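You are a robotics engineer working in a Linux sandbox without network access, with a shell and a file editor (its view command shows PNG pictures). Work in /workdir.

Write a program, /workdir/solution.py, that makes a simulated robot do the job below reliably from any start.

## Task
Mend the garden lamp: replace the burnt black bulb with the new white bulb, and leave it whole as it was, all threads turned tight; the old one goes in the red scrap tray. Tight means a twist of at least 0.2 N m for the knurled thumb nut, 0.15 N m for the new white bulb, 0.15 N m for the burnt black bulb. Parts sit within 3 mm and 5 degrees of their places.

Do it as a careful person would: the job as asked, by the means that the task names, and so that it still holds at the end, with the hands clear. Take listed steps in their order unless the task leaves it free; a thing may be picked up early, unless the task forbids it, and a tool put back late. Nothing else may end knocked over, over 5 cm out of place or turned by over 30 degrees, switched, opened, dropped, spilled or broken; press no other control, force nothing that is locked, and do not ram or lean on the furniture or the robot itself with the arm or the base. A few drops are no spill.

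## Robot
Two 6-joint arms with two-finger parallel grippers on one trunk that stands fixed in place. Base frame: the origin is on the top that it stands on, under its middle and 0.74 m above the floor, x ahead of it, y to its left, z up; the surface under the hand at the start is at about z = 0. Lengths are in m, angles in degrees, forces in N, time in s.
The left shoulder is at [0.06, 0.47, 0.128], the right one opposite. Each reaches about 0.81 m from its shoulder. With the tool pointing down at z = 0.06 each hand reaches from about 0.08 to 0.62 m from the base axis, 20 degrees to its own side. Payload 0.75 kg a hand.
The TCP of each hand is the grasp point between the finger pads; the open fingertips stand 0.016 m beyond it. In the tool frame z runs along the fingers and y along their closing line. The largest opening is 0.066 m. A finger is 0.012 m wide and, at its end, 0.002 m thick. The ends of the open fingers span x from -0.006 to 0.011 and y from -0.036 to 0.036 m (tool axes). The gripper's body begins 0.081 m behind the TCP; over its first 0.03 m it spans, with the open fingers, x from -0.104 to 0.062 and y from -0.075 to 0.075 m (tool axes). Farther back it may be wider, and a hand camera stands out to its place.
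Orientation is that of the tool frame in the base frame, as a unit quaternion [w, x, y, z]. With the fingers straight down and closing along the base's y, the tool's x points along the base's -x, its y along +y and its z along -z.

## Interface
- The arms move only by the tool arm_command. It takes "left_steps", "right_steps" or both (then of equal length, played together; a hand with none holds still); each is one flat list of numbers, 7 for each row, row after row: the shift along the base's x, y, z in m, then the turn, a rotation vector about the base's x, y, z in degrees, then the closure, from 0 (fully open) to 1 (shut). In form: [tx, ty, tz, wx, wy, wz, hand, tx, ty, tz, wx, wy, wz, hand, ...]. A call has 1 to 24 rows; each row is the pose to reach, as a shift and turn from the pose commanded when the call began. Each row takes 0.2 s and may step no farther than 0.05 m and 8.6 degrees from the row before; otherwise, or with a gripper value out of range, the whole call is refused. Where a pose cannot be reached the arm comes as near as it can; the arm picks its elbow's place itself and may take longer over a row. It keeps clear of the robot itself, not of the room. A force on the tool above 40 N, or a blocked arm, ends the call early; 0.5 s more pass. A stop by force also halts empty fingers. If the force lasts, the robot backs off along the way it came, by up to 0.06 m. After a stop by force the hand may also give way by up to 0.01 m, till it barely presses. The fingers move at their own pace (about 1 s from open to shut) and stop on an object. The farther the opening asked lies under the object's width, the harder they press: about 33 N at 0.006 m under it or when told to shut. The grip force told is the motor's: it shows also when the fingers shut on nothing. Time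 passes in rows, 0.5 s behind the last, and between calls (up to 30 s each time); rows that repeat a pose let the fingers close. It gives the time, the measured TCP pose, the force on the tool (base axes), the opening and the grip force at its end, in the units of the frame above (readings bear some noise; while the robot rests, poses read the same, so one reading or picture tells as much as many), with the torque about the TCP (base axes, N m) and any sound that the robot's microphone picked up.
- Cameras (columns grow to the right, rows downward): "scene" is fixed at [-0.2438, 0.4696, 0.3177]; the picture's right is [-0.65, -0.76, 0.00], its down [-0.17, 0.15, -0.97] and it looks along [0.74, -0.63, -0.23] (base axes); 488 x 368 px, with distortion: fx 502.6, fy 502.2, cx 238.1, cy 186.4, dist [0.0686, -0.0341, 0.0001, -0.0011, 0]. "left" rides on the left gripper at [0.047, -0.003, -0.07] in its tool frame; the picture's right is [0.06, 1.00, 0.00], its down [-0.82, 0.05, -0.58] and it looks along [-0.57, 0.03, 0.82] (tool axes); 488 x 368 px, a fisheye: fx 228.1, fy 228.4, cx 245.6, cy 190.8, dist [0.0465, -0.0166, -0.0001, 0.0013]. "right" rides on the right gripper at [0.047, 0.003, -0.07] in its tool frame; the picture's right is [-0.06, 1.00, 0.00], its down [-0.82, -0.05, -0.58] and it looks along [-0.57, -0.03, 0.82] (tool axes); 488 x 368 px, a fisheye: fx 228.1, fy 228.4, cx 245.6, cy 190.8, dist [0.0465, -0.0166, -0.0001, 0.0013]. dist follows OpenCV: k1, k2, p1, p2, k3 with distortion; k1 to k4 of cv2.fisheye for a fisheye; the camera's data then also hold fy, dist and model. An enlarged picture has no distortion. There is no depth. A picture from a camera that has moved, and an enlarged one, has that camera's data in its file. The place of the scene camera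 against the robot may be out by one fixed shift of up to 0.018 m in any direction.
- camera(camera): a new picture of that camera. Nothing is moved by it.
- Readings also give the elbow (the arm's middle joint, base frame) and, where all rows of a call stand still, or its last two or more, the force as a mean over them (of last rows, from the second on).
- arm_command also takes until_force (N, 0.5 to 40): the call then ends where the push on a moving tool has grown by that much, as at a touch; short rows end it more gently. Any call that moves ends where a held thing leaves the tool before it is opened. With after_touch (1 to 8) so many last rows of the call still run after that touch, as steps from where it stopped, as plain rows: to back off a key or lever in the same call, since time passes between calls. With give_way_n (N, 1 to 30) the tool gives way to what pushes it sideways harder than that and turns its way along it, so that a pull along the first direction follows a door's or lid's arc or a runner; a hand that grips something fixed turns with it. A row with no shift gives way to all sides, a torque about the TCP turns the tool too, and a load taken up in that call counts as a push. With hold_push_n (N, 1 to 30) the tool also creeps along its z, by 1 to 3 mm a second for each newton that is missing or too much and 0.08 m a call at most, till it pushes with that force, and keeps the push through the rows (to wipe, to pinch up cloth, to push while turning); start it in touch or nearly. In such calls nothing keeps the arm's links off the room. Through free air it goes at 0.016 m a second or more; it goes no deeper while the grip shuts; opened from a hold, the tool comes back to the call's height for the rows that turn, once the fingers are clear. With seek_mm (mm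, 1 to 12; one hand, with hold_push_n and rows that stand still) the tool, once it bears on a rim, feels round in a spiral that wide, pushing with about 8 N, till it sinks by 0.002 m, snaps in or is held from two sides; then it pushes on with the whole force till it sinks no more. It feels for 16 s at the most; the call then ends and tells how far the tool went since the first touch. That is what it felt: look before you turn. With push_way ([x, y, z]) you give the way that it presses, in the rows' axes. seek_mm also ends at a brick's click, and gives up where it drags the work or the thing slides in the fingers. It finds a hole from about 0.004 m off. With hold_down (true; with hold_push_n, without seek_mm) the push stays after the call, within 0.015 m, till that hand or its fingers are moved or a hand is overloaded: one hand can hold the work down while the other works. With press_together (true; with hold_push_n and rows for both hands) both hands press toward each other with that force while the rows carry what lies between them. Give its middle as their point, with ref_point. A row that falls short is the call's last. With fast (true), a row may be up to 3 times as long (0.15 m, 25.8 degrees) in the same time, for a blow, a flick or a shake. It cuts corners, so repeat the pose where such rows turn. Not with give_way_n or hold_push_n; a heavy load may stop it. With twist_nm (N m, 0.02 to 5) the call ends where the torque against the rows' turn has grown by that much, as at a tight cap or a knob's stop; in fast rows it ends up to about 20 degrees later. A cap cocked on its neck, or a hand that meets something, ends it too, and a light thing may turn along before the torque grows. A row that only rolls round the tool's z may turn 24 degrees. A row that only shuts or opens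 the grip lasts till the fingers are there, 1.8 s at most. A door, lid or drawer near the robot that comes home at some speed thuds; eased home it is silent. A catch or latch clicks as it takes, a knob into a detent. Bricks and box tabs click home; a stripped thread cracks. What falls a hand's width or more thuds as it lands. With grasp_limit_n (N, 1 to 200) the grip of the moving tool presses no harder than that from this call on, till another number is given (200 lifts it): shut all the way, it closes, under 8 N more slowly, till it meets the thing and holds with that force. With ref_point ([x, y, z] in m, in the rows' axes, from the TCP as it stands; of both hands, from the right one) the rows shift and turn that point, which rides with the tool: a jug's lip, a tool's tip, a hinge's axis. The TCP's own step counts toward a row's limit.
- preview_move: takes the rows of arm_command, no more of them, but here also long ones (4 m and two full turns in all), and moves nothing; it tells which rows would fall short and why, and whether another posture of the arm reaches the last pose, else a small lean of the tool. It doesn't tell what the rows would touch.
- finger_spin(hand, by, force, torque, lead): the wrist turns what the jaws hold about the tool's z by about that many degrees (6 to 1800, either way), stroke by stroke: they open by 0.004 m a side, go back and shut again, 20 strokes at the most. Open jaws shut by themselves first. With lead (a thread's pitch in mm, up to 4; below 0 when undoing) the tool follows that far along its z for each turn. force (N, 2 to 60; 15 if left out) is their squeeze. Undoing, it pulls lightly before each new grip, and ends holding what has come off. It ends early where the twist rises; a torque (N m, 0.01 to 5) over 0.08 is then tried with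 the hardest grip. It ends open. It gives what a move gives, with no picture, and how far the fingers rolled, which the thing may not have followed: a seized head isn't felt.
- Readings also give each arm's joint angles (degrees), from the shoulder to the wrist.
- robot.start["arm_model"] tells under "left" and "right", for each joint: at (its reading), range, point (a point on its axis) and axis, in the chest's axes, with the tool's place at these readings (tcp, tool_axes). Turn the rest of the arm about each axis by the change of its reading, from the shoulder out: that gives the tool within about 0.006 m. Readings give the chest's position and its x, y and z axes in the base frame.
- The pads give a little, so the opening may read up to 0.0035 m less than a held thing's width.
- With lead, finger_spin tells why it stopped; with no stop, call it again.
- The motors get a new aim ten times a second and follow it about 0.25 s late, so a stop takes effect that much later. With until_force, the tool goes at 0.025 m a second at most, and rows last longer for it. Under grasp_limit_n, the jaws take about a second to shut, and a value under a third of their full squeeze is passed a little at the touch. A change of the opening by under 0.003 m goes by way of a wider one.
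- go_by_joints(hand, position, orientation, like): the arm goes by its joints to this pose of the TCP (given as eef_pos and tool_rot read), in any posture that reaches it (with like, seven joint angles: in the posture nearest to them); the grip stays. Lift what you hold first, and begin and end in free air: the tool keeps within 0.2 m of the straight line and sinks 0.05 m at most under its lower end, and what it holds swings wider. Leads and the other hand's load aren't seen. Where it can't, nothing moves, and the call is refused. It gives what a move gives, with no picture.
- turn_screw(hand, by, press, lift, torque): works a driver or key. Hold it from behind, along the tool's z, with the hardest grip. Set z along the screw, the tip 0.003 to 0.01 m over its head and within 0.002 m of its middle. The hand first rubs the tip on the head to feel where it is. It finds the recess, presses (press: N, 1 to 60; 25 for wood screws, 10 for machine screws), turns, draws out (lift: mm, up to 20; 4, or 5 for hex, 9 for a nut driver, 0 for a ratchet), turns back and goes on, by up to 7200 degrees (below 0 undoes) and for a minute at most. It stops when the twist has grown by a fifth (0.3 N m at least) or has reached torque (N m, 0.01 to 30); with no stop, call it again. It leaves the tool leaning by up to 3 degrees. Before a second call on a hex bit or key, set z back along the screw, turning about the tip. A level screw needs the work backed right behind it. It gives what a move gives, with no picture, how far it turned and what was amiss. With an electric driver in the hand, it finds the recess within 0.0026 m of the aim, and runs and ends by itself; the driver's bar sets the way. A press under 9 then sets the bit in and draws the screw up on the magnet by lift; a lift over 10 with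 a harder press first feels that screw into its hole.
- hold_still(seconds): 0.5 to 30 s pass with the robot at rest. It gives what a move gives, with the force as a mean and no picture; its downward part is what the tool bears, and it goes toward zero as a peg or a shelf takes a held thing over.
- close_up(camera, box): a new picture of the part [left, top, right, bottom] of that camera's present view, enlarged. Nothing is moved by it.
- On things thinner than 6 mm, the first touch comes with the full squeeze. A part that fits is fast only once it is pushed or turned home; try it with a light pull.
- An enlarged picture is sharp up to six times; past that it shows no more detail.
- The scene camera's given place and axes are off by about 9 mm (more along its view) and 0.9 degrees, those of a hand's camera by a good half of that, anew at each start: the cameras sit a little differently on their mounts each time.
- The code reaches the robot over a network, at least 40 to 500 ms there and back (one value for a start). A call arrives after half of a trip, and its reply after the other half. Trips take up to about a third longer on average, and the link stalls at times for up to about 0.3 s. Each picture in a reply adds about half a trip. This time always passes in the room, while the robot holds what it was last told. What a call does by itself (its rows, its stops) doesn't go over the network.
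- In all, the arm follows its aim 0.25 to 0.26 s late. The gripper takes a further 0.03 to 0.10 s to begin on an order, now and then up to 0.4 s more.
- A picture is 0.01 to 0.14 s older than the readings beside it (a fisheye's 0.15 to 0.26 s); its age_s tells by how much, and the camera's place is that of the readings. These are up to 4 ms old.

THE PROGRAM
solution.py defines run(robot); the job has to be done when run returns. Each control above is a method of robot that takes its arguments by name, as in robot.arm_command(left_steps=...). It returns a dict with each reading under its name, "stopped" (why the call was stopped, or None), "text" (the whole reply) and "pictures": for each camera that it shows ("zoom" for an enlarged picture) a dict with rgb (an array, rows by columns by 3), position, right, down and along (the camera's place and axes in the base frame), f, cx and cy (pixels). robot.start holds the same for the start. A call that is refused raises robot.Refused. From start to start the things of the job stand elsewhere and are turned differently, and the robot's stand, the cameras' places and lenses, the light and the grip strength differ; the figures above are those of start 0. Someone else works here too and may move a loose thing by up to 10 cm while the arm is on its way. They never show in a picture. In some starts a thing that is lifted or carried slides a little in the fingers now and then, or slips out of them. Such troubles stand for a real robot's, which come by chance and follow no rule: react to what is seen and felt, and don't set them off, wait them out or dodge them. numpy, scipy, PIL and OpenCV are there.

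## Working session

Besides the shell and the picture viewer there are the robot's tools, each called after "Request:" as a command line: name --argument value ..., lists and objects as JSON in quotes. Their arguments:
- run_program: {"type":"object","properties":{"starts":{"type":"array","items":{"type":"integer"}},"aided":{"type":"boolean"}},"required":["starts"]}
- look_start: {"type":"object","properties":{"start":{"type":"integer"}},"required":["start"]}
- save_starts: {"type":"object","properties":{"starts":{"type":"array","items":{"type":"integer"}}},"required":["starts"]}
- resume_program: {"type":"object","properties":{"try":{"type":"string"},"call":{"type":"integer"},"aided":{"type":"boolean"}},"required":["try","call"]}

Start 0 reads:
time: 0.0
left_eef_pos: [0.2872, 0.0243, 0.2596]
left_tool_rot: [-0.004, 0.003, 1.0, 0.007]
left_force: [0.5, -0.5, -1.3]
left_torque: [0.01, -0.03, 0.02]
left_finger_gap: 0.066
left_grasp_force: 0.0
left_joint angles: [63.0, 39.9, 0.0, 22.5, 0.1, 118.6, 62.7]
left_elbow: [0.1679, 0.2579, 0.32]
right_eef_pos: [0.2802, -0.2168, 0.3241]
right_tool_rot: [-0.003, 0.002, 1.0, -0.006]
right_force: [0.9, 0.5, 0.5]
right_torque: [-0.05, -0.01, 0.0]
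right_finger_gap: 0.066
right_grasp_force: 0.0
right_joint angles: [49.1, -1.1, 0.0, 72.8, -0.1, 109.2, 49.2]
right_elbow: [0.0951, -0.429, 0.429]
chest position: [0.0001, -0.0001, 0.128]
chest axes: [[1.0, 0.0, 0.0], [0.0, 1.0, 0.0], [0.0, 0.0, 1.0]]
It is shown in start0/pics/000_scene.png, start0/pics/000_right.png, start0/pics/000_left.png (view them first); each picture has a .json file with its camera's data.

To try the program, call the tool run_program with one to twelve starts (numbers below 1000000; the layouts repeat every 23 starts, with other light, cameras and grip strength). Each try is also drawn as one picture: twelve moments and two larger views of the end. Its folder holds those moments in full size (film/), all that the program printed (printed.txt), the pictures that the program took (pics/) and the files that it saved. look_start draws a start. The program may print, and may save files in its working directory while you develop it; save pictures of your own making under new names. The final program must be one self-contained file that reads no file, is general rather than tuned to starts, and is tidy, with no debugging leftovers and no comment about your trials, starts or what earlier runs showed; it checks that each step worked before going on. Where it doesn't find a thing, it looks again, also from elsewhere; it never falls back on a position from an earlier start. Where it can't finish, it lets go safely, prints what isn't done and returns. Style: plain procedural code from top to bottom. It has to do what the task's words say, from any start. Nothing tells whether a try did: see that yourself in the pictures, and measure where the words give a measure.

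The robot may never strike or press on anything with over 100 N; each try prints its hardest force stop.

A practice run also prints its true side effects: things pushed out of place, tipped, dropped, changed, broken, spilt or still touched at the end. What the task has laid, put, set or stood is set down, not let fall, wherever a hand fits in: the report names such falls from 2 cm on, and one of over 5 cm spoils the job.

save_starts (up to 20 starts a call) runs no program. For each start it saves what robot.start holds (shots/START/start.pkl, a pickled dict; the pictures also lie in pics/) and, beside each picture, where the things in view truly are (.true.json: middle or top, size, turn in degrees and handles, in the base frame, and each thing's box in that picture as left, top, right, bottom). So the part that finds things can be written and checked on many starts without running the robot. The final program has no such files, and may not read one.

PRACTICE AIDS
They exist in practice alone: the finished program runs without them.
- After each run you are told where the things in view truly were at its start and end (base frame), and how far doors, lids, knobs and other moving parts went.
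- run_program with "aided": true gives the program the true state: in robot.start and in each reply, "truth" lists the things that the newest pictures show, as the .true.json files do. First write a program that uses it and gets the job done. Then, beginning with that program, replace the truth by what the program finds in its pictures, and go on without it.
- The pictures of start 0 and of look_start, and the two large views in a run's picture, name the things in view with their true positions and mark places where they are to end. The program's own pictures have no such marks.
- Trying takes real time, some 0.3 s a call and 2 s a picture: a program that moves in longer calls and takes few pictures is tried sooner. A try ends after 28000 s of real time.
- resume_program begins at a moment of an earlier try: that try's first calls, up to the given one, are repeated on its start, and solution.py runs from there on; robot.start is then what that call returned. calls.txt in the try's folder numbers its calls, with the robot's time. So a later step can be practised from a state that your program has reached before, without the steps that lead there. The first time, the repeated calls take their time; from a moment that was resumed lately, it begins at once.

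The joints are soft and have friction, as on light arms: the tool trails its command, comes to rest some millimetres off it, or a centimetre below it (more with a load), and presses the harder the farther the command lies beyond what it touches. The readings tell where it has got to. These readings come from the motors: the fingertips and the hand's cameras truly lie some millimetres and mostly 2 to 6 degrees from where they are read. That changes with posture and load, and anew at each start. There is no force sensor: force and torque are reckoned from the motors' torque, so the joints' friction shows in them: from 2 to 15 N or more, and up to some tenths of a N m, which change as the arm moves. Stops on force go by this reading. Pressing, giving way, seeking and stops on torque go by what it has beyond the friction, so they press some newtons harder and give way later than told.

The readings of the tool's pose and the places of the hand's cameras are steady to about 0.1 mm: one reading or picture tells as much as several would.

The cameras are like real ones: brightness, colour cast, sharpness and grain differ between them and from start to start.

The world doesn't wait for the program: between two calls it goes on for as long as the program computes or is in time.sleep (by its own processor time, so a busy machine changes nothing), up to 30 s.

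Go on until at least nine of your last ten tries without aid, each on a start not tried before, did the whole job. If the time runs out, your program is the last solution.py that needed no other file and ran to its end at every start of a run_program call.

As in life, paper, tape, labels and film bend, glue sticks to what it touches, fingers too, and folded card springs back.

```bash
cd /workdir; ls -laR . | head -50; cat start0/pics/*.json; nproc; free -g; python3 -c "import cv2, scipy, numpy; print(cv2.__version__, scipy.__version__, numpy.__version__)"; pip list 2>/dev/null
```

```text
.:
total 16
drwxr-xr-x  4 agent agent 4096 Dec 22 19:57 .
drwxr-xr-x 22 root  root  4096 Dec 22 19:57 ..
drwxr-xr-x  2 agent agent 4096 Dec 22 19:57 pics
drwxr-xr-x  3 agent agent 4096 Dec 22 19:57 start0

./pics:
total 8
drwxr-xr-x 2 agent agent 4096 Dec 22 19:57 .
drwxr-xr-x 4 agent agent 4096 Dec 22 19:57 ..

./start0:
total 12
drwxr-xr-x 3 agent agent 4096 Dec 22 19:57 .
drwxr-xr-x 4 agent agent 4096 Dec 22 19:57 ..
drwxr-xr-x 2 agent agent 4096 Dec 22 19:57 pics

./start0/pics:
total 796
drwxr-xr-x 2 agent agent   4096 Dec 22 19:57 .
drwxr-xr-x 3 agent agent   4096 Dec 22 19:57 ..
-rw-r--r-- 1 agent agent    274 Jan  1  1970 000_left.json
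-rw-r--r-- 1 agent agent 261631 Jan  1  1970 000_left.png
-rw-r--r-- 1 agent agent    275 Jan  1  1970 000_right.json
-rw-r--r-- 1 agent agent 221688 Jan  1  1970 000_right.png
-rw-r--r-- 1 agent agent    277 Jan  1  1970 000_scene.json
-rw-r--r-- 1 agent agent 305705 Jan  1  1970 000_scene.png
{"position": [0.2406, 0.0207, 0.3301], "right": [-0.0551, 0.9984, 0.0161], "down": [0.822, 0.0362, 0.5682], "along": [0.5667, 0.0445, -0.8227], "f": 228.1, "cx": 245.6, "cy": 190.8, "fy": 228.4, "dist": [0.0465, -0.0166, -0.0001, 0.0013], "model": "fisheye", "age_s": 0.197}{"position": [0.2336, -0.2127, 0.3947], "right": [0.062, 0.998, -0.0113], "down": [0.8209, -0.0446, 0.5694], "along": [0.5677, -0.0445, -0.822], "f": 228.1, "cx": 245.6, "cy": 190.8, "fy": 228.4, "dist": [0.0465, -0.0166, -0.0001, 0.0013], "model": "fisheye", "age_s": 0.226}{"position": [-0.2438, 0.4696, 0.3177], "right": [-0.6473, -0.7623, 0.0], "down": [-0.1748, 0.1484, -0.9734], "along": [0.7419, -0.63, -0.2293], "f": 502.6, "cx": 238.1, "cy": 186.4, "fy": 502.2, "dist": [0.0686, -0.0341, 0.0001, -0.0011, 0], "model": "radial", "age_s": 0.039}2
               total        used        free      shared  buff/cache   available
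Mem:               3           0           3           0           0           3
Swap:              0           0           0
4.12.0 1.16.1 2.3.5
```

View /workdir/start0/pics/000_scene.png

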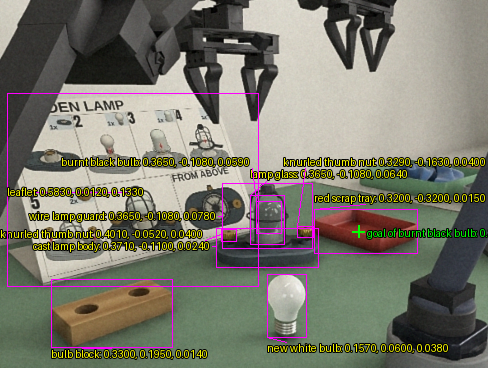

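View /workdir/start0/pics/000_left.png

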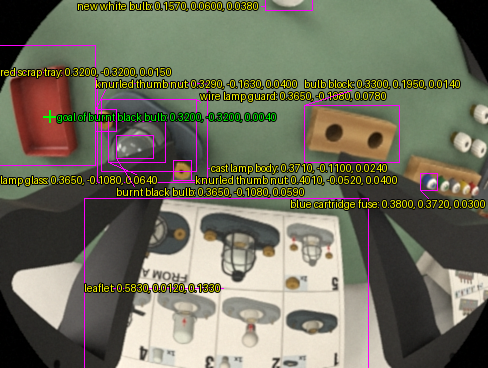

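View /workdir/start0/pics/000_right.png

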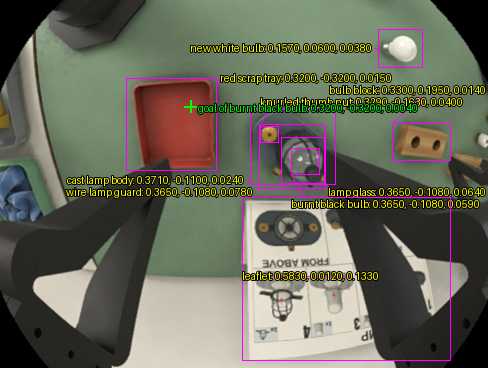

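Request:
save_starts --starts '[0,1,2,3,4,5,6,7,8,9,10,11,12,13,14,15,16,17,18,19]'

```text
shots/0: start.pkl, pics/000_scene.true.json, pics/000_right.true.json, pics/000_left.true.json
shots/1: start.pkl, pics/000_scene.true.json, pics/000_right.true.json, pics/000_left.true.json
shots/2: start.pkl, pics/000_scene.true.json, pics/000_right.true.json, pics/000_left.true.json
shots/3: start.pkl, pics/000_scene.true.json, pics/000_right.true.json, pics/000_left.true.json
shots/4: start.pkl, pics/000_scene.true.json, pics/000_right.true.json, pics/000_left.true.json
shots/5: start.pkl, pics/000_scene.true.json, pics/000_right.true.json, pics/000_left.true.json
shots/6: start.pkl, pics/000_scene.true.json, pics/000_right.true.json, pics/000_left.true.json
shots/7: start.pkl, pics/000_scene.true.json, pics/000_right.true.json, pics/000_left.true.json
shots/8: start.pkl, pics/000_scene.true.json, pics/000_right.true.json, pics/000_left.true.json
shots/9: start.pkl, pics/000_scene.true.json, pics/000_right.true.json, pics/000_left.true.json
shots/10: start.pkl, pics/000_scene.true.json, pics/000_right.true.json, pics/000_left.true.json
shots/11: start.pkl, pics/000_scene.true.json, pics/000_right.true.json, pics/000_left.true.json
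shots/12: start.pkl, pics/000_scene.true.json, pics/000_right.true.json, pics/000_left.true.json
shots/13: start.pkl, pics/000_scene.true.json, pics/000_right.true.json, pics/000_left.true.json
shots/14: start.pkl, pics/000_scene.true.json, pics/000_right.true.json, pics/000_left.true.json
shots/15: start.pkl, pics/000_scene.true.json, pics/000_right.true.json, pics/000_left.true.json
shots/16: start.pkl, pics/000_scene.true.json, pics/000_right.true.json, pics/000_left.true.json
shots/17: start.pkl, pics/000_scene.true.json, pics/000_right.true.json, pics/000_left.true.json
shots/18: start.pkl, pics/000_scene.true.json, pics/000_right.true.json, pics/000_left.true.json
shots/19: start.pkl, pics/000_scene.true.json, pics/000_right.true.json, pics/000_left.true.json
```

Request:
save_starts --starts '[20,21,22,23,24,25]'

```text
shots/20: start.pkl, pics/000_scene.true.json, pics/000_right.true.json, pics/000_left.true.json
shots/21: start.pkl, pics/000_scene.true.json, pics/000_right.true.json, pics/000_left.true.json
shots/22: start.pkl, pics/000_scene.true.json, pics/000_right.true.json, pics/000_left.true.json
shots/23: start.pkl, pics/000_scene.true.json, pics/000_right.true.json, pics/000_left.true.json
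shots/24: start.pkl, pics/000_scene.true.json, pics/000_right.true.json, pics/000_left.true.json
shots/25: start.pkl, pics/000_scene.true.json, pics/000_right.true.json, pics/000_left.true.json
```

```bash
cd /workdir; ls -R shots/0; cat shots/0/pics/000_scene.true.json; echo; python3 -c "
import pickle
d=pickle.load(open('shots/0/start.pkl','rb'))
for k,v in d.items():
    if k=='pictures':
        for c,p in v.items(): print(c,{a:(b if a!='rgb' else b.shape) for a,b in p.items()})
    else: print(k,repr(v))
"
```

```text
shots/0:
pics
start.pkl

shots/0/pics:
000_left.json
000_left.png
000_left.true.json
000_right.json
000_right.png
000_right.true.json
000_scene.json
000_scene.png
000_scene.true.json
{"time_s": 0.0, "things": [{"name": "cast lamp body", "centre": [0.371, -0.11, 0.024], "size": [0.174, 0.109, 0.047], "yaw": -123.0, "tilt": 0, "foot_top_z": [0.0, 0.047], "box": [216, 228, 318, 267]}, {"name": "lamp glass", "centre": [0.365, -0.108, 0.064], "size": [0.068, 0.067, 0.087], "yaw": -123.0, "tilt": 0, "foot_top_z": [0.021, 0.108], "box": [250, 195, 284, 244]}, {"name": "wire lamp guard", "centre": [0.365, -0.108, 0.078], "size": [0.153, 0.08, 0.098], "yaw": -123.0, "tilt": 0, "foot_top_z": [0.029, 0.127], "box": [222, 183, 312, 248]}, {"name": "new white bulb", "centre": [0.157, 0.06, 0.038], "size": [0.044, 0.045, 0.076], "yaw": -25.0, "tilt": 0, "foot_top_z": [0.0, 0.076], "box": [267, 274, 306, 337]}, {"name": "knurled thumb nut", "centre": [0.401, -0.052, 0.04], "size": [0.026, 0.026, 0.015], "yaw": -123.0, "tilt": 0, "foot_top_z": [0.033, 0.048], "box": [221, 229, 236, 241]}, {"name": "knurled thumb nut", "centre": [0.329, -0.163, 0.04], "size": [0.026, 0.026, 0.015], "yaw": -123.0, "tilt": 0, "foot_top_z": [0.033, 0.048], "box": [297, 226, 313, 237]},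 {"name": "burnt black bulb", "centre": [0.365, -0.108, 0.059], "size": [0.044, 0.045, 0.076], "yaw": -123.0, "tilt": 0, "foot_top_z": [0.021, 0.097], "box": [256, 201, 281, 233]}, {"name": "red scrap tray", "top": [0.32, -0.32, 0.004], "size": [0.12, 0.14], "yaw": -90.0}, {"name": "bulb block", "centre": [0.33, 0.195, 0.014], "size": [0.136, 0.06, 0.027], "yaw": -90.0, "tilt": 0, "foot_top_z": [0.0, 0.027], "box": [51, 279, 172, 347]}, {"name": "leaflet", "centre": [0.583, 0.012, 0.133], "size": [0.42, 0.193, 0.265], "yaw": -92.0, "tilt": 0, "foot_top_z": [0.0, 0.265], "box": [7, 93, 258, 286]}, {"name": "red scrap tray", "centre": [0.32, -0.32, 0.015], "size": [0.13, 0.15, 0.03], "yaw": -90.0, "tilt": 0, "foot_top_z": [0.0, 0.03], "box": [314, 209, 417, 253]}, {"name": "blue cartridge fuse", "centre": [0.38, 0.372, 0.03], "size": [0.021, 0.022, 0.05], "yaw": -90.0, "tilt": 0, "foot_top_z": [0.005, 0.055]}]}
stopped None
text 'time: 0.0\nleft_eef_pos: [0.2872, 0.0243, 0.2596]\nleft_tool_rot: [-0.004, 0.003, 1.0, 0.007]\nleft_force: [0.5, -0.5, -1.3]\nleft_torque: [0.01, -0.03, 0.02]\nleft_finger_gap: 0.066\nleft_grasp_force: 0.0\nleft_joint angles: [63.0, 39.9, 0.0, 22.5, 0.1, 118.6, 62.7]\nleft_elbow: [0.1679, 0.2579, 0.32]\nright_eef_pos: [0.2802, -0.2168, 0.3241]\nright_tool_rot: [-0.003, 0.002, 1.0, -0.006]\nright_force: [0.9, 0.5, 0.5]\nright_torque: [-0.05, -0.01, 0.0]\nright_finger_gap: 0.066\nright_grasp_force: 0.0\nright_joint angles: [49.1, -1.1, 0.0, 72.8, -0.1, 109.2, 49.2]\nright_elbow: [0.0951, -0.429, 0.429]\nchest position: [0.0001, -0.0001, 0.128]\nchest axes: [[1.0, 0.0, 0.0], [0.0, 1.0, 0.0], [0.0, 0.0, 1.0]]'
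time 0.0
left_eef_pos [0.2872, 0.0243, 0.2596]
left_tool_rot [-0.004, 0.003, 1.0, 0.007]
left_force [0.5, -0.5, -1.3]
left_torque [0.01, -0.03, 0.02]
left_finger_gap 0.066
left_grasp_force 0.0
left_joint angles [63.0, 39.9, 0.0, 22.5, 0.1, 118.6, 62.7]
left_elbow [0.1679, 0.2579, 0.32]
right_eef_pos [0.2802, -0.2168, 0.3241]
right_tool_rot [-0.003, 0.002, 1.0, -0.006]
right_force [0.9, 0.5, 0.5]
right_torque [-0.05, -0.01, 0.0]
right_finger_gap 0.066
right_grasp_force 0.0
right_joint angles [49.1, -1.1, 0.0, 72.8, -0.1, 109.2, 49.2]
right_elbow [0.0951, -0.429, 0.429]
chest position [0.0001, -0.0001, 0.128]
chest axes [[1.0, 0.0, 0.0], [0.0, 1.0, 0.0], [0.0, 0.0, 1.0]]
scene {'position': array([-0.2438,  0.4696,  0.3177]), 'right': array([-0.6473, -0.7623,  0.    ]), 'down': array([-0.1748,  0.1484, -0.9734]), 'along': array([ 0.7419, -0.63  , -0.2293]), 'f': 502.6, 'cx': 238.1, 'cy': 186.4, 'fy': 502.2, 'dist': array([ 0.0686, -0.0341,  0.0001, -0.0011,  0.    ]), 'model': 'radial', 'age_s': 0.039, 'rgb': (368, 488, 3)}
right {'position': array([ 0.2336, -0.2127,  0.3947]), 'right': array([ 0.062 ,  0.998 , -0.0113]), 'down': array([ 0.8209, -0.0446,  0.5694]), 'along': array([ 0.5677, -0.0445, -0.822 ]), 'f': 228.1, 'cx': 245.6, 'cy': 190.8, 'fy': 228.4, 'dist': array([ 0.0465, -0.0166, -0.0001,  0.0013]), 'model': 'fisheye', 'age_s': 0.226, 'rgb': (368, 488, 3)}
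left {'position': array([0.2406, 0.0207, 0.3301]), 'right': array([-0.0551,  0.9984,  0.0161]), 'down': array([0.822 , 0.0362, 0.5682]), 'along': array([ 0.5667,  0.0445, -0.8227]), 'f': 228.1, 'cx': 245.6, 'cy': 190.8, 'fy': 228.4, 'dist': array([ 0.0465, -0.0166, -0.0001,  0.0013]), 'model': 'fisheye', 'age_s': 0.197, 'rgb': (368, 488, 3)}
arm_model {'left': {'at': [62.98, 39.88, 0.0, 22.47, 0.1, 118.64, 62.67], 'range': [[-175.0, 175.0], [-104.0, 70.0], [0.0, 0.0], [2.0, 178.0], [-175.0, 175.0], [-105.0, 126.0], [-175.0, 175.0]], 'point': [[0.06, 0.47, -0.048], [0.06, 0.47, 0.0], [0.06, 0.47, 0.0], [0.1682, 0.2579, 0.1921], [0.2486, 0.1001, 0.2849], [0.2889, 0.0212, 0.3313], [0.2879, 0.0227, 0.2265]], 'axis': [[0.0, 0.0, -1.0], [0.8908, 0.4543, 0.0], [0.0, 0.0, 0.0], [0.8908, 0.4543, 0.0], [-0.4024, 0.7891, -0.464], [0.8912, 0.4536, -0.0015], [0.0092, -0.0147, 0.9999]], 'slides': [False, False, False, False, False, False, False], 'tcp': [0.2871, 0.0241, 0.1316], 'tool_axes': [[-1.0, 0.0053, 0.0084], [0.0054, 0.9999, 0.0147], [-0.0084, 0.0147, -0.9999]]}, 'right': {'at': [49.08, -1.13, 0.0, 72.76, -0.12, 109.16, 49.19], 'range': [[-175.0, 175.0], [-104.0, 70.0], [0.0, 0.0], [2.0, 178.0], [-175.0, 175.0], [-105.0, 126.0], [-175.0, 175.0]], 'point': [[0.06, -0.47, -0.048], [0.06, -0.47, 0.0], [0.06, -0.47, 0.0], [0.0951, -0.4295, 0.3012], [0.2194, -0.2861, 0.3642], [0.2816, -0.2144, 0.3957], [0.2808, -0.2156, 0.291]], 'axis': [[0.0, 0.0, 1.0], [-0.7556, 0.655, 0.0], [0.0, 0.0, 0.0], [-0.7556, 0.655, 0.0], [0.6216, 0.7171, 0.3152], [-0.7552, 0.6555, -0.0019], [-0.0075, -0.0116, -0.9999]], 'slides': [False, False, False, False, False, False, False], 'tcp': [0.2802, -0.2167, 0.196], 'tool_axes': [[-1.0, 0.0033, 0.0066], [0.0032, 0.9999, -0.0116], [-0.0067, -0.0116, -0.9999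]]}}
```

```bash
cd /workdir; python3 -c "
import json,pickle
for s in range(26):
    d=pickle.load(open(f'shots/{s}/start.pkl','rb'))
    print('START',s,d['left_eef_pos'],d['right_eef_pos'],d['chest position'], d['pictures']['scene']['position'], d['pictures']['scene']['along'], d['arm_model']['left']['point'][1])
    seen={}
    for c in ['scene','left','right']:
        for t in json.load(open(f'shots/{s}/pics/000_{c}.true.json'))['things']:
            k=(t['name'],tuple(t.get('centre',t.get('top'))))
            seen.setdefault(k,[t,[]])[1].append(c[0] if 'box' in t else '-')
    for k,(t,c) in sorted(seen.items()):
        if 'top' in t: continue
        print('   ',k,t['size'],t['yaw'],t.get('tilt'),''.join(c))
" > layouts.txt; head -120 layouts.txt
```

```text
START 0 [0.2872, 0.0243, 0.2596] [0.2802, -0.2168, 0.3241] [0.0001, -0.0001, 0.128] [-0.2438  0.4696  0.3177] [ 0.7419 -0.63   -0.2293] [0.06, 0.47, 0.0]
    ('blue cartridge fuse', (0.38, 0.372, 0.03)) [0.021, 0.022, 0.05] -90.0 0 -l-
    ('bulb block', (0.33, 0.195, 0.014)) [0.136, 0.06, 0.027] -90.0 0 slr
    ('burnt black bulb', (0.365, -0.108, 0.059)) [0.044, 0.045, 0.076] -123.0 0 slr
    ('cast lamp body', (0.371, -0.11, 0.024)) [0.174, 0.109, 0.047] -123.0 0 slr
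    ('knurled thumb nut', (0.329, -0.163, 0.04)) [0.026, 0.026, 0.015] -123.0 0 slr
    ('knurled thumb nut', (0.401, -0.052, 0.04)) [0.026, 0.026, 0.015] -123.0 0 sl-
    ('lamp glass', (0.365, -0.108, 0.064)) [0.068, 0.067, 0.087] -123.0 0 slr
    ('leaflet', (0.583, 0.012, 0.133)) [0.42, 0.193, 0.265] -92.0 0 slr
    ('new white bulb', (0.157, 0.06, 0.038)) [0.044, 0.045, 0.076] -25.0 0 slr
    ('red scrap tray', (0.32, -0.32, 0.015)) [0.13, 0.15, 0.03] -90.0 0 slr
    ('wire lamp guard', (0.365, -0.108, 0.078)) [0.153, 0.08, 0.098] -123.0 0 slr
START 1 [0.3445, 0.0757, 0.2412] [0.2988, -0.188, 0.2655] [0.0001, 0.0001, 0.1281] [-0.3435  0.3621  0.4948] [ 0.7331 -0.5365 -0.418 ] [0.06, 0.47, 0.0]
    ('blue cartridge fuse', (0.38, 0.372, 0.03)) [0.021, 0.022, 0.05] -90.0 0 -lr
    ('bulb block', (0.33, 0.195, 0.014)) [0.136, 0.06, 0.027] -90.0 0 slr
    ('burnt black bulb', (0.232, -0.012, 0.059)) [0.044, 0.045, 0.076] -114.0 0 slr
    ('cast lamp body', (0.238, -0.014, 0.024)) [0.174, 0.109, 0.047] -114.0 0 slr
    ('fuse rack', (0.38, 0.454, 0.015)) [0.228, 0.06, 0.03] -90.0 0 -lr
    ('green cartridge fuse', (0.38, 0.413, 0.03)) [0.021, 0.022, 0.05] -90.0 0 -lr
    ('grey cartridge fuse', (0.38, 0.454, 0.03)) [0.021, 0.022, 0.05] -90.0 0 -lr
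    ('knurled thumb nut', (0.205, -0.072, 0.04)) [0.026, 0.026, 0.015] -114.0 0 slr
    ('knurled thumb nut', (0.259, 0.048, 0.04)) [0.026, 0.026, 0.015] -114.0 0 slr
    ('lamp glass', (0.232, -0.012, 0.064)) [0.068, 0.067, 0.087] -114.0 0 slr
    ('leaflet', (0.579, 0.054, 0.133)) [0.42, 0.193, 0.265] -83.0 0 slr
    ('new white bulb', (0.405, -0.007, 0.038)) [0.044, 0.045, 0.076] -73.0 0 slr
    ('porcelain screw cap', (0.293, 0.443, 0.019)) [0.034, 0.034, 0.038] -90.0 0 -lr
    ('red scrap tray', (0.32, -0.32, 0.015)) [0.13, 0.15, 0.03] -90.0 0 slr
    ('wire lamp guard', (0.232, -0.012, 0.078)) [0.153, 0.08, 0.098] -114.0 0 slr
START 2 [0.2885, -0.0016, 0.2158] [0.3474, -0.3339, 0.2531] [0.0002, -0.0001, 0.1279] [-0.484   0.6508  0.3425] [ 0.6677 -0.7298 -0.1468] [0.06, 0.47, 0.0]
    ('blue cartridge fuse', (0.38, 0.372, 0.03)) [0.021, 0.022, 0.05] -90.0 0 -l-
    ('bulb block', (0.33, 0.195, 0.014)) [0.136, 0.06, 0.027] -90.0 0 slr
    ('burnt black bulb', (0.228, -0.082, 0.059)) [0.044, 0.045, 0.076] -84.0 0 slr
    ('cast lamp body', (0.234, -0.081, 0.024)) [0.174, 0.109, 0.047] -84.0 0 slr
    ('knurled thumb nut', (0.221, -0.017, 0.04)) [0.026, 0.026, 0.015] -84.0 0 slr
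    ('knurled thumb nut', (0.234, -0.148, 0.04)) [0.026, 0.026, 0.015] -84.0 0 slr
    ('lamp glass', (0.228, -0.082, 0.064)) [0.068, 0.067, 0.087] -84.0 0 slr
    ('leaflet', (0.552, -0.102, 0.133)) [0.42, 0.193, 0.265] -83.0 0 slr
    ('new white bulb', (0.362, -0.05, 0.038)) [0.044, 0.045, 0.076] -39.0 0 slr
    ('red scrap tray', (0.32, -0.32, 0.015)) [0.13, 0.15, 0.03] -90.0 0 slr
    ('wire lamp guard', (0.228, -0.082, 0.078)) [0.153, 0.08, 0.098] -84.0 0 slr
START 3 [0.2882, 0.0073, 0.2156] [0.3138, -0.3511, 0.2451] [-0.0002, 0.0, 0.128] [-0.329   0.3488  0.3796] [ 0.6964 -0.6643 -0.2715] [0.06, 0.47, 0.0]
    ('blue cartridge fuse', (0.38, 0.322, 0.03)) [0.021, 0.022, 0.05] -90.0 0 -l-
    ('bulb block', (0.33, 0.145, 0.014)) [0.136, 0.06, 0.027] -90.0 0 slr
    ('burnt black bulb', (0.261, -0.099, 0.059)) [0.044, 0.045, 0.076] -162.0 0 slr
    ('cast lamp body', (0.264, -0.105, 0.024)) [0.174, 0.109, 0.047] -162.0 0 slr
    ('green cartridge fuse', (0.38, 0.363, 0.03)) [0.021, 0.022, 0.05] -90.0 0 -l-
    ('grey cartridge fuse', (0.38, 0.404, 0.03)) [0.021, 0.022, 0.05] -90.0 0 -l-
    ('knurled thumb nut', (0.198, -0.12, 0.04)) [0.026, 0.026, 0.015] -162.0 0 slr
    ('knurled thumb nut', (0.324, -0.078, 0.04)) [0.026, 0.026, 0.015] -162.0 0 slr
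    ('lamp glass', (0.261, -0.099, 0.064)) [0.068, 0.067, 0.087] -162.0 0 slr
    ('leaflet', (0.53, -0.2, 0.133)) [0.42, 0.193, 0.265] -86.0 0 slr
    ('new white bulb', (0.251, 0.077, 0.038)) [0.044, 0.045, 0.076] 99.0 0 slr
    ('porcelain screw cap', (0.293, 0.393, 0.019)) [0.034, 0.034, 0.038] -90.0 0 -l-
    ('red scrap tray', (0.32, -0.37, 0.015)) [0.13, 0.15, 0.03] -90.0 0 slr
    ('wire lamp guard', (0.261, -0.099, 0.078)) [0.153, 0.08, 0.098] -162.0 0 slr
START 4 [0.287, 0.0183, 0.2156] [0.3668, -0.4183, 0.3097] [0.0002, -0.0002, 0.1278] [0.1462 0.5711 0.4047] [ 0.3307 -0.8654 -0.3764] [0.06, 0.47, 0.0]
    ('blue cartridge fuse', (0.38, 0.372, 0.03)) [0.021, 0.022, 0.05] -90.0 0 -l-
    ('bulb block', (0.33, 0.195, 0.014)) [0.136, 0.06, 0.027] -90.0 0 slr
    ('burnt black bulb', (0.308, -0.096, 0.059)) [0.044, 0.045, 0.076] -70.0 0 slr
    ('cast lamp body', (0.314, -0.093, 0.024)) [0.174, 0.109, 0.047] -70.0 0 slr
    ('green cartridge fuse', (0.38, 0.413, 0.03)) [0.021, 0.022, 0.05] -90.0 0 -l-
    ('knurled thumb nut', (0.286, -0.034, 0.04)) [0.026, 0.026, 0.015] -70.0 0 slr
    ('knurled thumb nut', (0.331, -0.158, 0.04)) [0.026, 0.026, 0.015] -70.0 0 -lr
    ('lamp glass', (0.308, -0.096, 0.064)) [0.068, 0.067, 0.087] -70.0 0 slr
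    ('leaflet', (0.59, -0.169, 0.133)) [0.42, 0.193, 0.265] -93.0 0 slr
    ('new white bulb', (0.487, 0.094, 0.038)) [0.044, 0.045, 0.076] 47.0 0 slr
    ('red scrap tray', (0.32, -0.32, 0.015)) [0.13, 0.15, 0.03] -90.0 0 slr
    ('wire lamp guard', (0.308, -0.096, 0.078)) [0.153, 0.08, 0.098] -70.0 0 slr
START 5 [0.335, 0.1103, 0.2587] [0.3323, -0.2521, 0.2181] [-0.0001, -0.0001, 0.128] [-0.4227  0.716   0.5881] [ 0.6355 -0.6647 -0.3928] [0.06, 0.47, 0.0]
    ('blue cartridge fuse', (0.38, 0.372, 0.03)) [0.021, 0.022, 0.05] -90.0 0 sl-
    ('bulb block', (0.313, 0.22, 0.014)) [0.136, 0.06, 0.027] -111.0 0 slr
    ('burnt black bulb', (0.307, -0.005, 0.059)) [0.044, 0.045, 0.076] -82.0 0 slr
    ('cast lamp body', (0.314, -0.004, 0.024)) [0.174, 0.109, 0.047] -82.0 0 slr
    ('fuse rack', (0.38, 0.454, 0.015)) [0.228, 0.06, 0.03] -90.0 0 slr
    ('green cartridge fuse', (0.38, 0.413, 0.03)) [0.021, 0.022, 0.05] -90.0 0 sl-
    ('grey cartridge fuse', (0.38, 0.454, 0.03)) [0.021, 0.022, 0.05] -90.0 0 sl-
    ('knurled thumb nut', (0.298, 0.06, 0.04)) [0.026, 0.026, 0.015] -82.0 0 slr
    ('knurled thumb nut', (0.317, -0.071, 0.04)) [0.026, 0.026, 0.015] -82.0 0 slr
    ('lamp glass', (0.307, -0.005, 0.064)) [0.068, 0.067, 0.087] -82.0 0 slr
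    ('leaflet', (0.622, -0.083, 0.133)) [0.42, 0.193, 0.265] -87.0 0 slr
    ('new white bulb', (0.258, 0.205, 0.038)) [0.044, 0.045, 0.076] 78.0 0 slr
    ('porcelain screw cap', (0.293, 0.443, 0.019)) [0.034, 0.034, 0.038] -90.0 0 sl-
    ('red scrap tray', (0.32, -0.32, 0.015)) [0.13, 0.15, 0.03] -90.0 0 slr
    ('wire lamp guard', (0.307, -0.005, 0.078)) [0.153, 0.08, 0.098] -82.0 0 slr
START 6 [0.2882, 0.0053, 0.2153] [0.3214, -0.3435, 0.3188] [-0.0001, -0.0, 0.128] [ 0.0275 -0.184   0.9063] [ 0.2995  0.0041 -0.9541] [0.06, 0.47, 0.0]
    ('blue cartridge fuse', (0.38, 0.372, 0.03)) [0.021, 0.022, 0.05] -90.0 0 -l-
    ('bulb block', (0.33, 0.195, 0.014)) [0.136, 0.06, 0.027] -90.0 0 slr
    ('burnt black bulb', (0.311, -0.131, 0.059)) [0.044, 0.045, 0.076] -88.0 0 slr
    ('cast lamp body', (0.318, -0.13, 0.024)) [0.174, 0.109, 0.047] -88.0 0 slr
    ('knurled thumb nut', (0.309, -0.065, 0.04)) [0.026, 0.026, 0.015] -88.0 0 slr
    ('knurled thumb nut', (0.313, -0.197, 0.04)) [0.026, 0.026, 0.015] -88.0 0 slr
    ('lamp glass', (0.311, -0.131, 0.064)) [0.068, 0.067, 0.087] -88.0 0 slr
    ('leaflet', (0.527, -0.152, 0.133)) [0.42, 0.193, 0.265] -94.0 0 slr
    ('new white bulb', (0.458, 0.14, 0.038)) [0.044, 0.045, 0.076] 96.0 0 -lr
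    ('red scrap tray', (0.32, -0.32, 0.015)) [0.13, 0.15, 0.03] -90.0 0 slr
    ('wire lamp guard', (0.311, -0.131, 0.078)) [0.153, 0.08, 0.098] -88.0 0 slr
START 7 [0.288, 0.012, 0.2159] [0.2757, -0.2219, 0.3258] [-0.0, 0.0, 0.1279] [-0.5927  0.4181  0.3934] [ 0.7687 -0.6058 -0.2053] [0.06, 0.47, 0.0]
    ('blue cartridge fuse', (0.38, 0.322, 0.03)) [0.021, 0.022, 0.05] -90.0 0 -l-
    ('bulb block', (0.33, 0.145, 0.014)) [0.136, 0.06, 0.027] -90.0 0 slr
    ('burnt black bulb', (0.364, -0.106, 0.059)) [0.044, 0.045, 0.076] -94.0 0 slr
    ('cast lamp body', (0.37, -0.106, 0.024)) [0.174, 0.109, 0.047] -94.0 0 slr
    ('green cartridge fuse', (0.38, 0.363, 0.03)) [0.021, 0.022, 0.05] -90.0 0 -l-
    ('grey cartridge fuse', (0.38, 0.404, 0.03)) [0.021, 0.022, 0.05] -90.0 0 -l-
    ('knurled thumb nut', (0.359, -0.172, 0.04)) [0.026, 0.026, 0.015] -94.0 0 slr
    ('knurled thumb nut', (0.369, -0.04, 0.04)) [0.026, 0.026, 0.015] -94.0 0 slr
    ('lamp glass', (0.364, -0.106, 0.064)) [0.068, 0.067, 0.087] -94.0 0 slr
    ('leaflet', (0.583, -0.217, 0.133)) [0.42, 0.193, 0.265] -78.0 0 slr
    ('new white bulb', (0.24, 0.02, 0.038)) [0.044, 0.045, 0.076] 35.0 0 slr
    ('porcelain screw cap', (0.293, 0.393, 0.019)) [0.034, 0.034, 0.038] -90.0 0 -lr
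    ('red scrap tray', (0.32, -0.37, 0.015)) [0.13, 0.15, 0.03] -90.0 0 slr
    ('wire lamp guard', (0.364, -0.106, 0.078)) [0.153, 0.08, 0.098] -94.0 0 slr
START 8 [0.2884, 0.0091, 0.2156] [0.4238, -0.3796, 0.2179] [0.0001, 0.0001, 0.1281] [-0.1672  0.4633  0.3702] [ 0.608  -0.7547 -0.2465] [0.06, 0.47, 0.0]
    ('blue cartridge fuse', (0.38, 0.322, 0.03)) [0.021, 0.022, 0.05] -90.0 0 -l-
    ('bulb block', (0.33, 0.145, 0.014)) [0.136, 0.06, 0.027] -90.0 0 sl-
    ('burnt black bulb', (0.325, -0.097, 0.059)) [0.044, 0.045, 0.076] -121.0 0 slr
    ('cast lamp body', (0.331, -0.1, 0.024)) [0.174, 0.109, 0.047] -121.0 0 slr
    ('green cartridge fuse', (0.38, 0.363, 0.03)) [0.021, 0.022, 0.05] -90.0 0 -l-
    ('knurled thumb nut', (0.291, -0.154, 0.04)) [0.026, 0.026, 0.015] -121.0 0 slr
    ('knurled thumb nut', (0.36, -0.041, 0.04)) [0.026, 0.026, 0.015] -121.0 0 slr
    ('lamp glass', (0.325, -0.097, 0.064)) [0.068, 0.067, 0.087] -121.0 0 slr
```

```bash
cd /workdir; mkdir -p v; python3 -c "
import cv2,numpy as np
for k,rng in enumerate([range(0,4),range(4,8),range(8,12)]):
    rows=[np.hstack([cv2.imread(f'shots/{s}/pics/000_{c}.png') for c in ['scene','left','right']]) for s in rng]
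    cv2.imwrite(f'v/m{k}.png',np.vstack(rows))
"
```

```text
(no output)
```

View /workdir/v/m0.png

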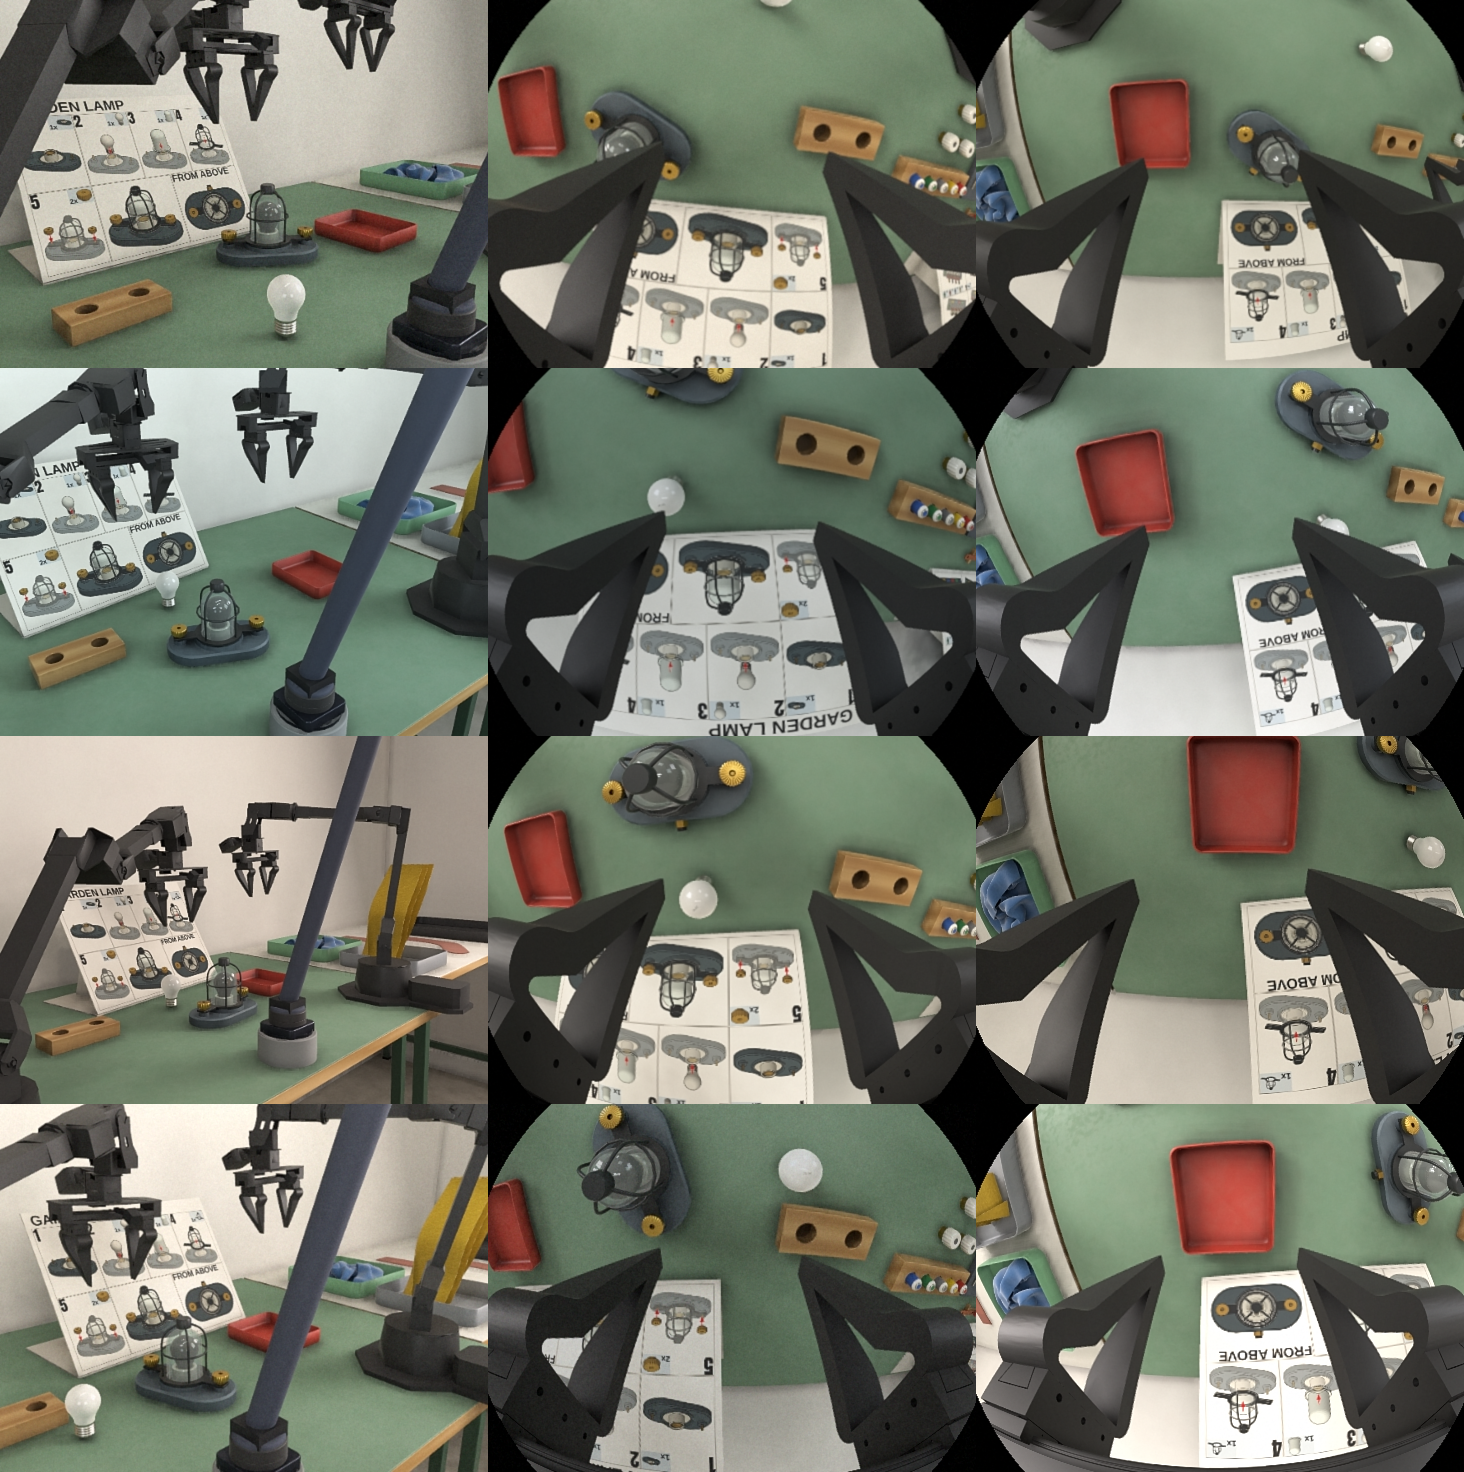

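```bash
cd /workdir; cat > truth.py <<'E'
import json,pickle
def things(s):
    seen={}
    for c in ['scene','left','right']:
        for t in json.load(open(f'shots/{s}/pics/000_{c}.true.json'))['things']:
            if 'top' in t: continue
            k=(t['name'],tuple(t.get('centre',t.get('top'))))
            seen.setdefault(k,dict(t,cams=''))
            if 'box' in t: seen[k]['cams']+=c[0]
    out={}
    for (n,c),t in seen.items(): out.setdefault(n,[]).append(t)
    return out
E
python3 -c "
from truth import *
names=set()
for s in range(26):
    T=things(s); names|=set(T)
    d=pickle.load(open(f'shots/{s}/start.pkl','rb'))
    f=lambda n:' '.join('(%.3f %.3f %4d %s)'%(t['centre'][0],t['centre'][1],t['yaw'],t['cams']) for t in T.get(n,[]))
    print(s,'lamp',f('lamp glass'),'bulb',f('new white bulb'),T['new white bulb'][0]['centre'][2] if 'new white bulb' in T else '','blk',f('bulb block'),'tray',f('red scrap tray'),'leaf',f('leaflet'),'cam',d['pictures']['scene']['position'].round(2), d['left_eef_pos'],d['right_eef_pos'])
print(names)
"
```

```text
0 lamp (0.365 -0.108 -123 slr) bulb (0.157 0.060  -25 slr) 0.038 blk (0.330 0.195  -90 slr) tray (0.320 -0.320  -90 slr) leaf (0.583 0.012  -92 slr) cam [-0.24  0.47  0.32] [0.2872, 0.0243, 0.2596] [0.2802, -0.2168, 0.3241]
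1 lamp (0.232 -0.012 -114 slr) bulb (0.405 -0.007  -73 slr) 0.038 blk (0.330 0.195  -90 slr) tray (0.320 -0.320  -90 slr) leaf (0.579 0.054  -83 slr) cam [-0.34  0.36  0.49] [0.3445, 0.0757, 0.2412] [0.2988, -0.188, 0.2655]
2 lamp (0.228 -0.082  -84 slr) bulb (0.362 -0.050  -39 slr) 0.038 blk (0.330 0.195  -90 slr) tray (0.320 -0.320  -90 slr) leaf (0.552 -0.102  -83 slr) cam [-0.48  0.65  0.34] [0.2885, -0.0016, 0.2158] [0.3474, -0.3339, 0.2531]
3 lamp (0.261 -0.099 -162 slr) bulb (0.251 0.077   99 slr) 0.038 blk (0.330 0.145  -90 slr) tray (0.320 -0.370  -90 slr) leaf (0.530 -0.200  -86 slr) cam [-0.33  0.35  0.38] [0.2882, 0.0073, 0.2156] [0.3138, -0.3511, 0.2451]
4 lamp (0.308 -0.096  -70 slr) bulb (0.487 0.094   47 slr) 0.038 blk (0.330 0.195  -90 slr) tray (0.320 -0.320  -90 slr) leaf (0.590 -0.169  -93 slr) cam [0.15 0.57 0.4 ] [0.287, 0.0183, 0.2156] [0.3668, -0.4183, 0.3097]
5 lamp (0.307 -0.005  -82 slr) bulb (0.258 0.205   78 slr) 0.038 blk (0.313 0.220 -111 slr) tray (0.320 -0.320  -90 slr) leaf (0.622 -0.083  -87 slr) cam [-0.42  0.72  0.59] [0.335, 0.1103, 0.2587] [0.3323, -0.2521, 0.2181]
6 lamp (0.311 -0.131  -88 slr) bulb (0.458 0.140   96 lr) 0.038 blk (0.330 0.195  -90 slr) tray (0.320 -0.320  -90 slr) leaf (0.527 -0.152  -94 slr) cam [ 0.03 -0.18  0.91] [0.2882, 0.0053, 0.2153] [0.3214, -0.3435, 0.3188]
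7 lamp (0.364 -0.106  -94 slr) bulb (0.240 0.020   35 slr) 0.038 blk (0.330 0.145  -90 slr) tray (0.320 -0.370  -90 slr) leaf (0.583 -0.217  -78 slr) cam [-0.59  0.42  0.39] [0.288, 0.012, 0.2159] [0.2757, -0.2219, 0.3258]
8 lamp (0.325 -0.097 -121 slr) bulb (0.410 0.097  -38 slr) 0.038 blk (0.330 0.145  -90 sl) tray (0.320 -0.370  -90 slr) leaf (0.605 -0.034  -89 slr) cam [-0.17  0.46  0.37] [0.2884, 0.0091, 0.2156] [0.4238, -0.3796, 0.2179]
9 lamp (0.300 -0.106 -113 sr) bulb (0.162 -0.005  -98 sr) 0.038 blk  tray (0.320 -0.370  -90 sr) leaf  cam [-0.34  0.73  0.36] [0.3963, 0.4708, 0.2689] [0.3579, -0.3272, 0.2745]
10 lamp (0.321 -0.083  -93 slr) bulb (0.256 0.126   98 slr) 0.038 blk (0.330 0.245  -90 slr) tray (0.320 -0.270  -90 slr) leaf (0.613 0.101  -91 slr) cam [ 0.02 -0.78  0.38] [0.3484, 0.0516, 0.2157] [0.3105, -0.2789, 0.2931]
11 lamp (0.346 -0.034  -56 slr) bulb (0.248 0.129  -29 lr) 0.038 blk (0.330 0.195  -90 slr) tray (0.320 -0.320  -90 slr) leaf (0.597 0.013  -90 slr) cam [-0.03 -0.83  0.34] [0.3374, 0.0998, 0.2162] [0.2833, -0.2112, 0.2911]
12 lamp (0.315 -0.078 -136 slr) bulb (0.408 0.090  -37 slr) 0.038 blk (0.330 0.195  -90 slr) tray (0.320 -0.320  -90 slr) leaf (0.627 0.020  -91 slr) cam [ 0.04 -0.23  0.94] [0.3508, 0.0334, 0.2157] [0.3621, -0.3591, 0.2822]
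13 lamp (0.349 -0.119  -71 slr) bulb (0.202 -0.046    9 slr) 0.038 blk (0.330 0.195  -90 slr) tray (0.320 -0.320  -90 slr) leaf (0.576 -0.182  -96 slr) cam [-0.11  0.38  0.41] [0.3514, 0.0304, 0.2156] [0.3641, -0.3986, 0.2858]
14 lamp (0.271 -0.081  -63 slr) bulb (0.410 -0.027 -105 slr) 0.038 blk (0.330 0.195  -90 slr) tray (0.320 -0.320  -90 slr) leaf (0.592 0.002  -96 slr) cam [0.18 0.66 0.44] [0.2886, -0.0039, 0.2158] [0.3191, -0.33, 0.3263]
15 lamp (0.216 -0.088  -70 sr) bulb (0.344 0.100   24 slr) 0.038 blk  tray  leaf  cam [-0.14  0.83  0.34] [0.3955, 0.4693, 0.2031] [0.3102, -0.4255, 0.3425]
16 lamp (0.360 -0.088 -163 slr) bulb (0.175 0.069   19 sl) 0.038 blk (0.330 0.195  -90 slr) tray (0.320 -0.320  -90 slr) leaf (0.583 0.054  -88 slr) cam [-0.02 -1.18  0.41] [0.2877, 0.0077, 0.2152] [0.3371, -0.342, 0.2397]
17 lamp (0.155 -0.061  -86 slr) bulb (0.402 0.091  101 slr) 0.038 blk (0.330 0.195  -90 slr) tray (0.414 -0.081    0 slr) leaf (0.606 -0.094  -88 slr) cam [-0.5   0.74  0.62] [0.3512, 0.0272, 0.2156] [0.3462, -0.2331, 0.2179]
18 lamp (0.186 0.067 -110 slr) bulb (0.329 -0.082  -63 slr) 0.038 blk (0.330 0.195  -90 slr) tray (0.320 -0.320  -90 slr) leaf (0.528 -0.033  -95 slr) cam [-0.2   0.57  0.44] [0.3711, 0.1896, 0.217] [0.3241, -0.1383, 0.2169]
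19 lamp (0.372 0.005 -154 slr) bulb (0.409 0.209   33 slr) 0.038 blk (0.330 0.195  -90 slr) tray (0.320 -0.320  -90 slr) leaf (0.617 -0.159  -93 slr) cam [0.13 0.68 0.37] [0.3376, 0.101, 0.2164] [0.288, -0.2043, 0.2828]
20 lamp (0.230 -0.040  -61 slr) bulb (0.432 0.029  111 slr) 0.038 blk (0.330 0.195  -90 slr) tray (0.320 -0.320  -90 slr) leaf (0.602 -0.191  -90 slr) cam [-0.49  0.64  0.55] [0.2887, -0.0001, 0.2158] [0.3284, -0.2584, 0.2732]
21 lamp (0.309 -0.072 -108 slr) bulb (0.451 0.082   12 slr) 0.038 blk (0.330 0.195  -90 slr) tray (0.320 -0.320  -90 slr) leaf (0.616 -0.177  -89 slr) cam [-0.05 -1.16  0.38] [0.2877, 0.0201, 0.216] [0.3183, -0.2706, 0.2861]
22 lamp (0.314 -0.027   -3 slr) bulb (0.496 0.167  -54 slr) 0.038 blk (0.330 0.195  -90 slr) tray (0.320 -0.320  -90 slr) leaf (0.599 -0.103  -92 slr) cam [-0.08 -1.08  0.63] [0.3413, 0.086, 0.2158] [0.3545, -0.2811, 0.2185]
23 lamp (0.365 -0.108 -123 slr) bulb (0.157 0.060  -25 slr) 0.038 blk (0.330 0.195  -90 slr) tray (0.320 -0.320  -90 slr) leaf (0.583 0.012  -92 slr) cam [-0.22  0.47  0.4 ] [0.2881, 0.0099, 0.2157] [0.2921, -0.3002, 0.3171]
24 lamp (0.232 -0.012 -114 slr) bulb (0.405 -0.007  -73 slr) 0.038 blk (0.330 0.195  -90 slr) tray (0.320 -0.320  -90 slr) leaf (0.579 0.054  -83 slr) cam [-0.36  0.4   0.39] [0.3489, 0.0517, 0.2157] [0.4037, -0.282, 0.2179]
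25 lamp (0.228 -0.082  -84 sr) bulb (0.362 -0.050  -39 slr) 0.038 blk  tray  leaf  cam [-0.49  0.57  0.32] [0.396, 0.4708, 0.2416] [0.3785, -0.4359, 0.2471]
{'red cartridge fuse', 'burnt black bulb', 'yellow cartridge fuse', 'knurled thumb nut', 'porcelain screw cap', 'lamp glass', 'blue cartridge fuse', 'cast lamp body', 'grey cartridge fuse', 'leaflet', 'new white bulb', 'red scrap tray', 'fuse rack', 'wire lamp guard', 'green cartridge fuse', 'bulb block'}
```

```bash
cd /workdir; python3 -c "
import cv2,numpy as np
for k,rng in enumerate([[5,9,17,18],[6,19,22,16]]):
    rows=[np.hstack([cv2.imread(f'shots/{s}/pics/000_{c}.png') for c in ['scene','left','right']]) for s in rng]
    cv2.imwrite(f'v/m{k}.png',np.vstack(rows))
"
```

```text
(no output)
```

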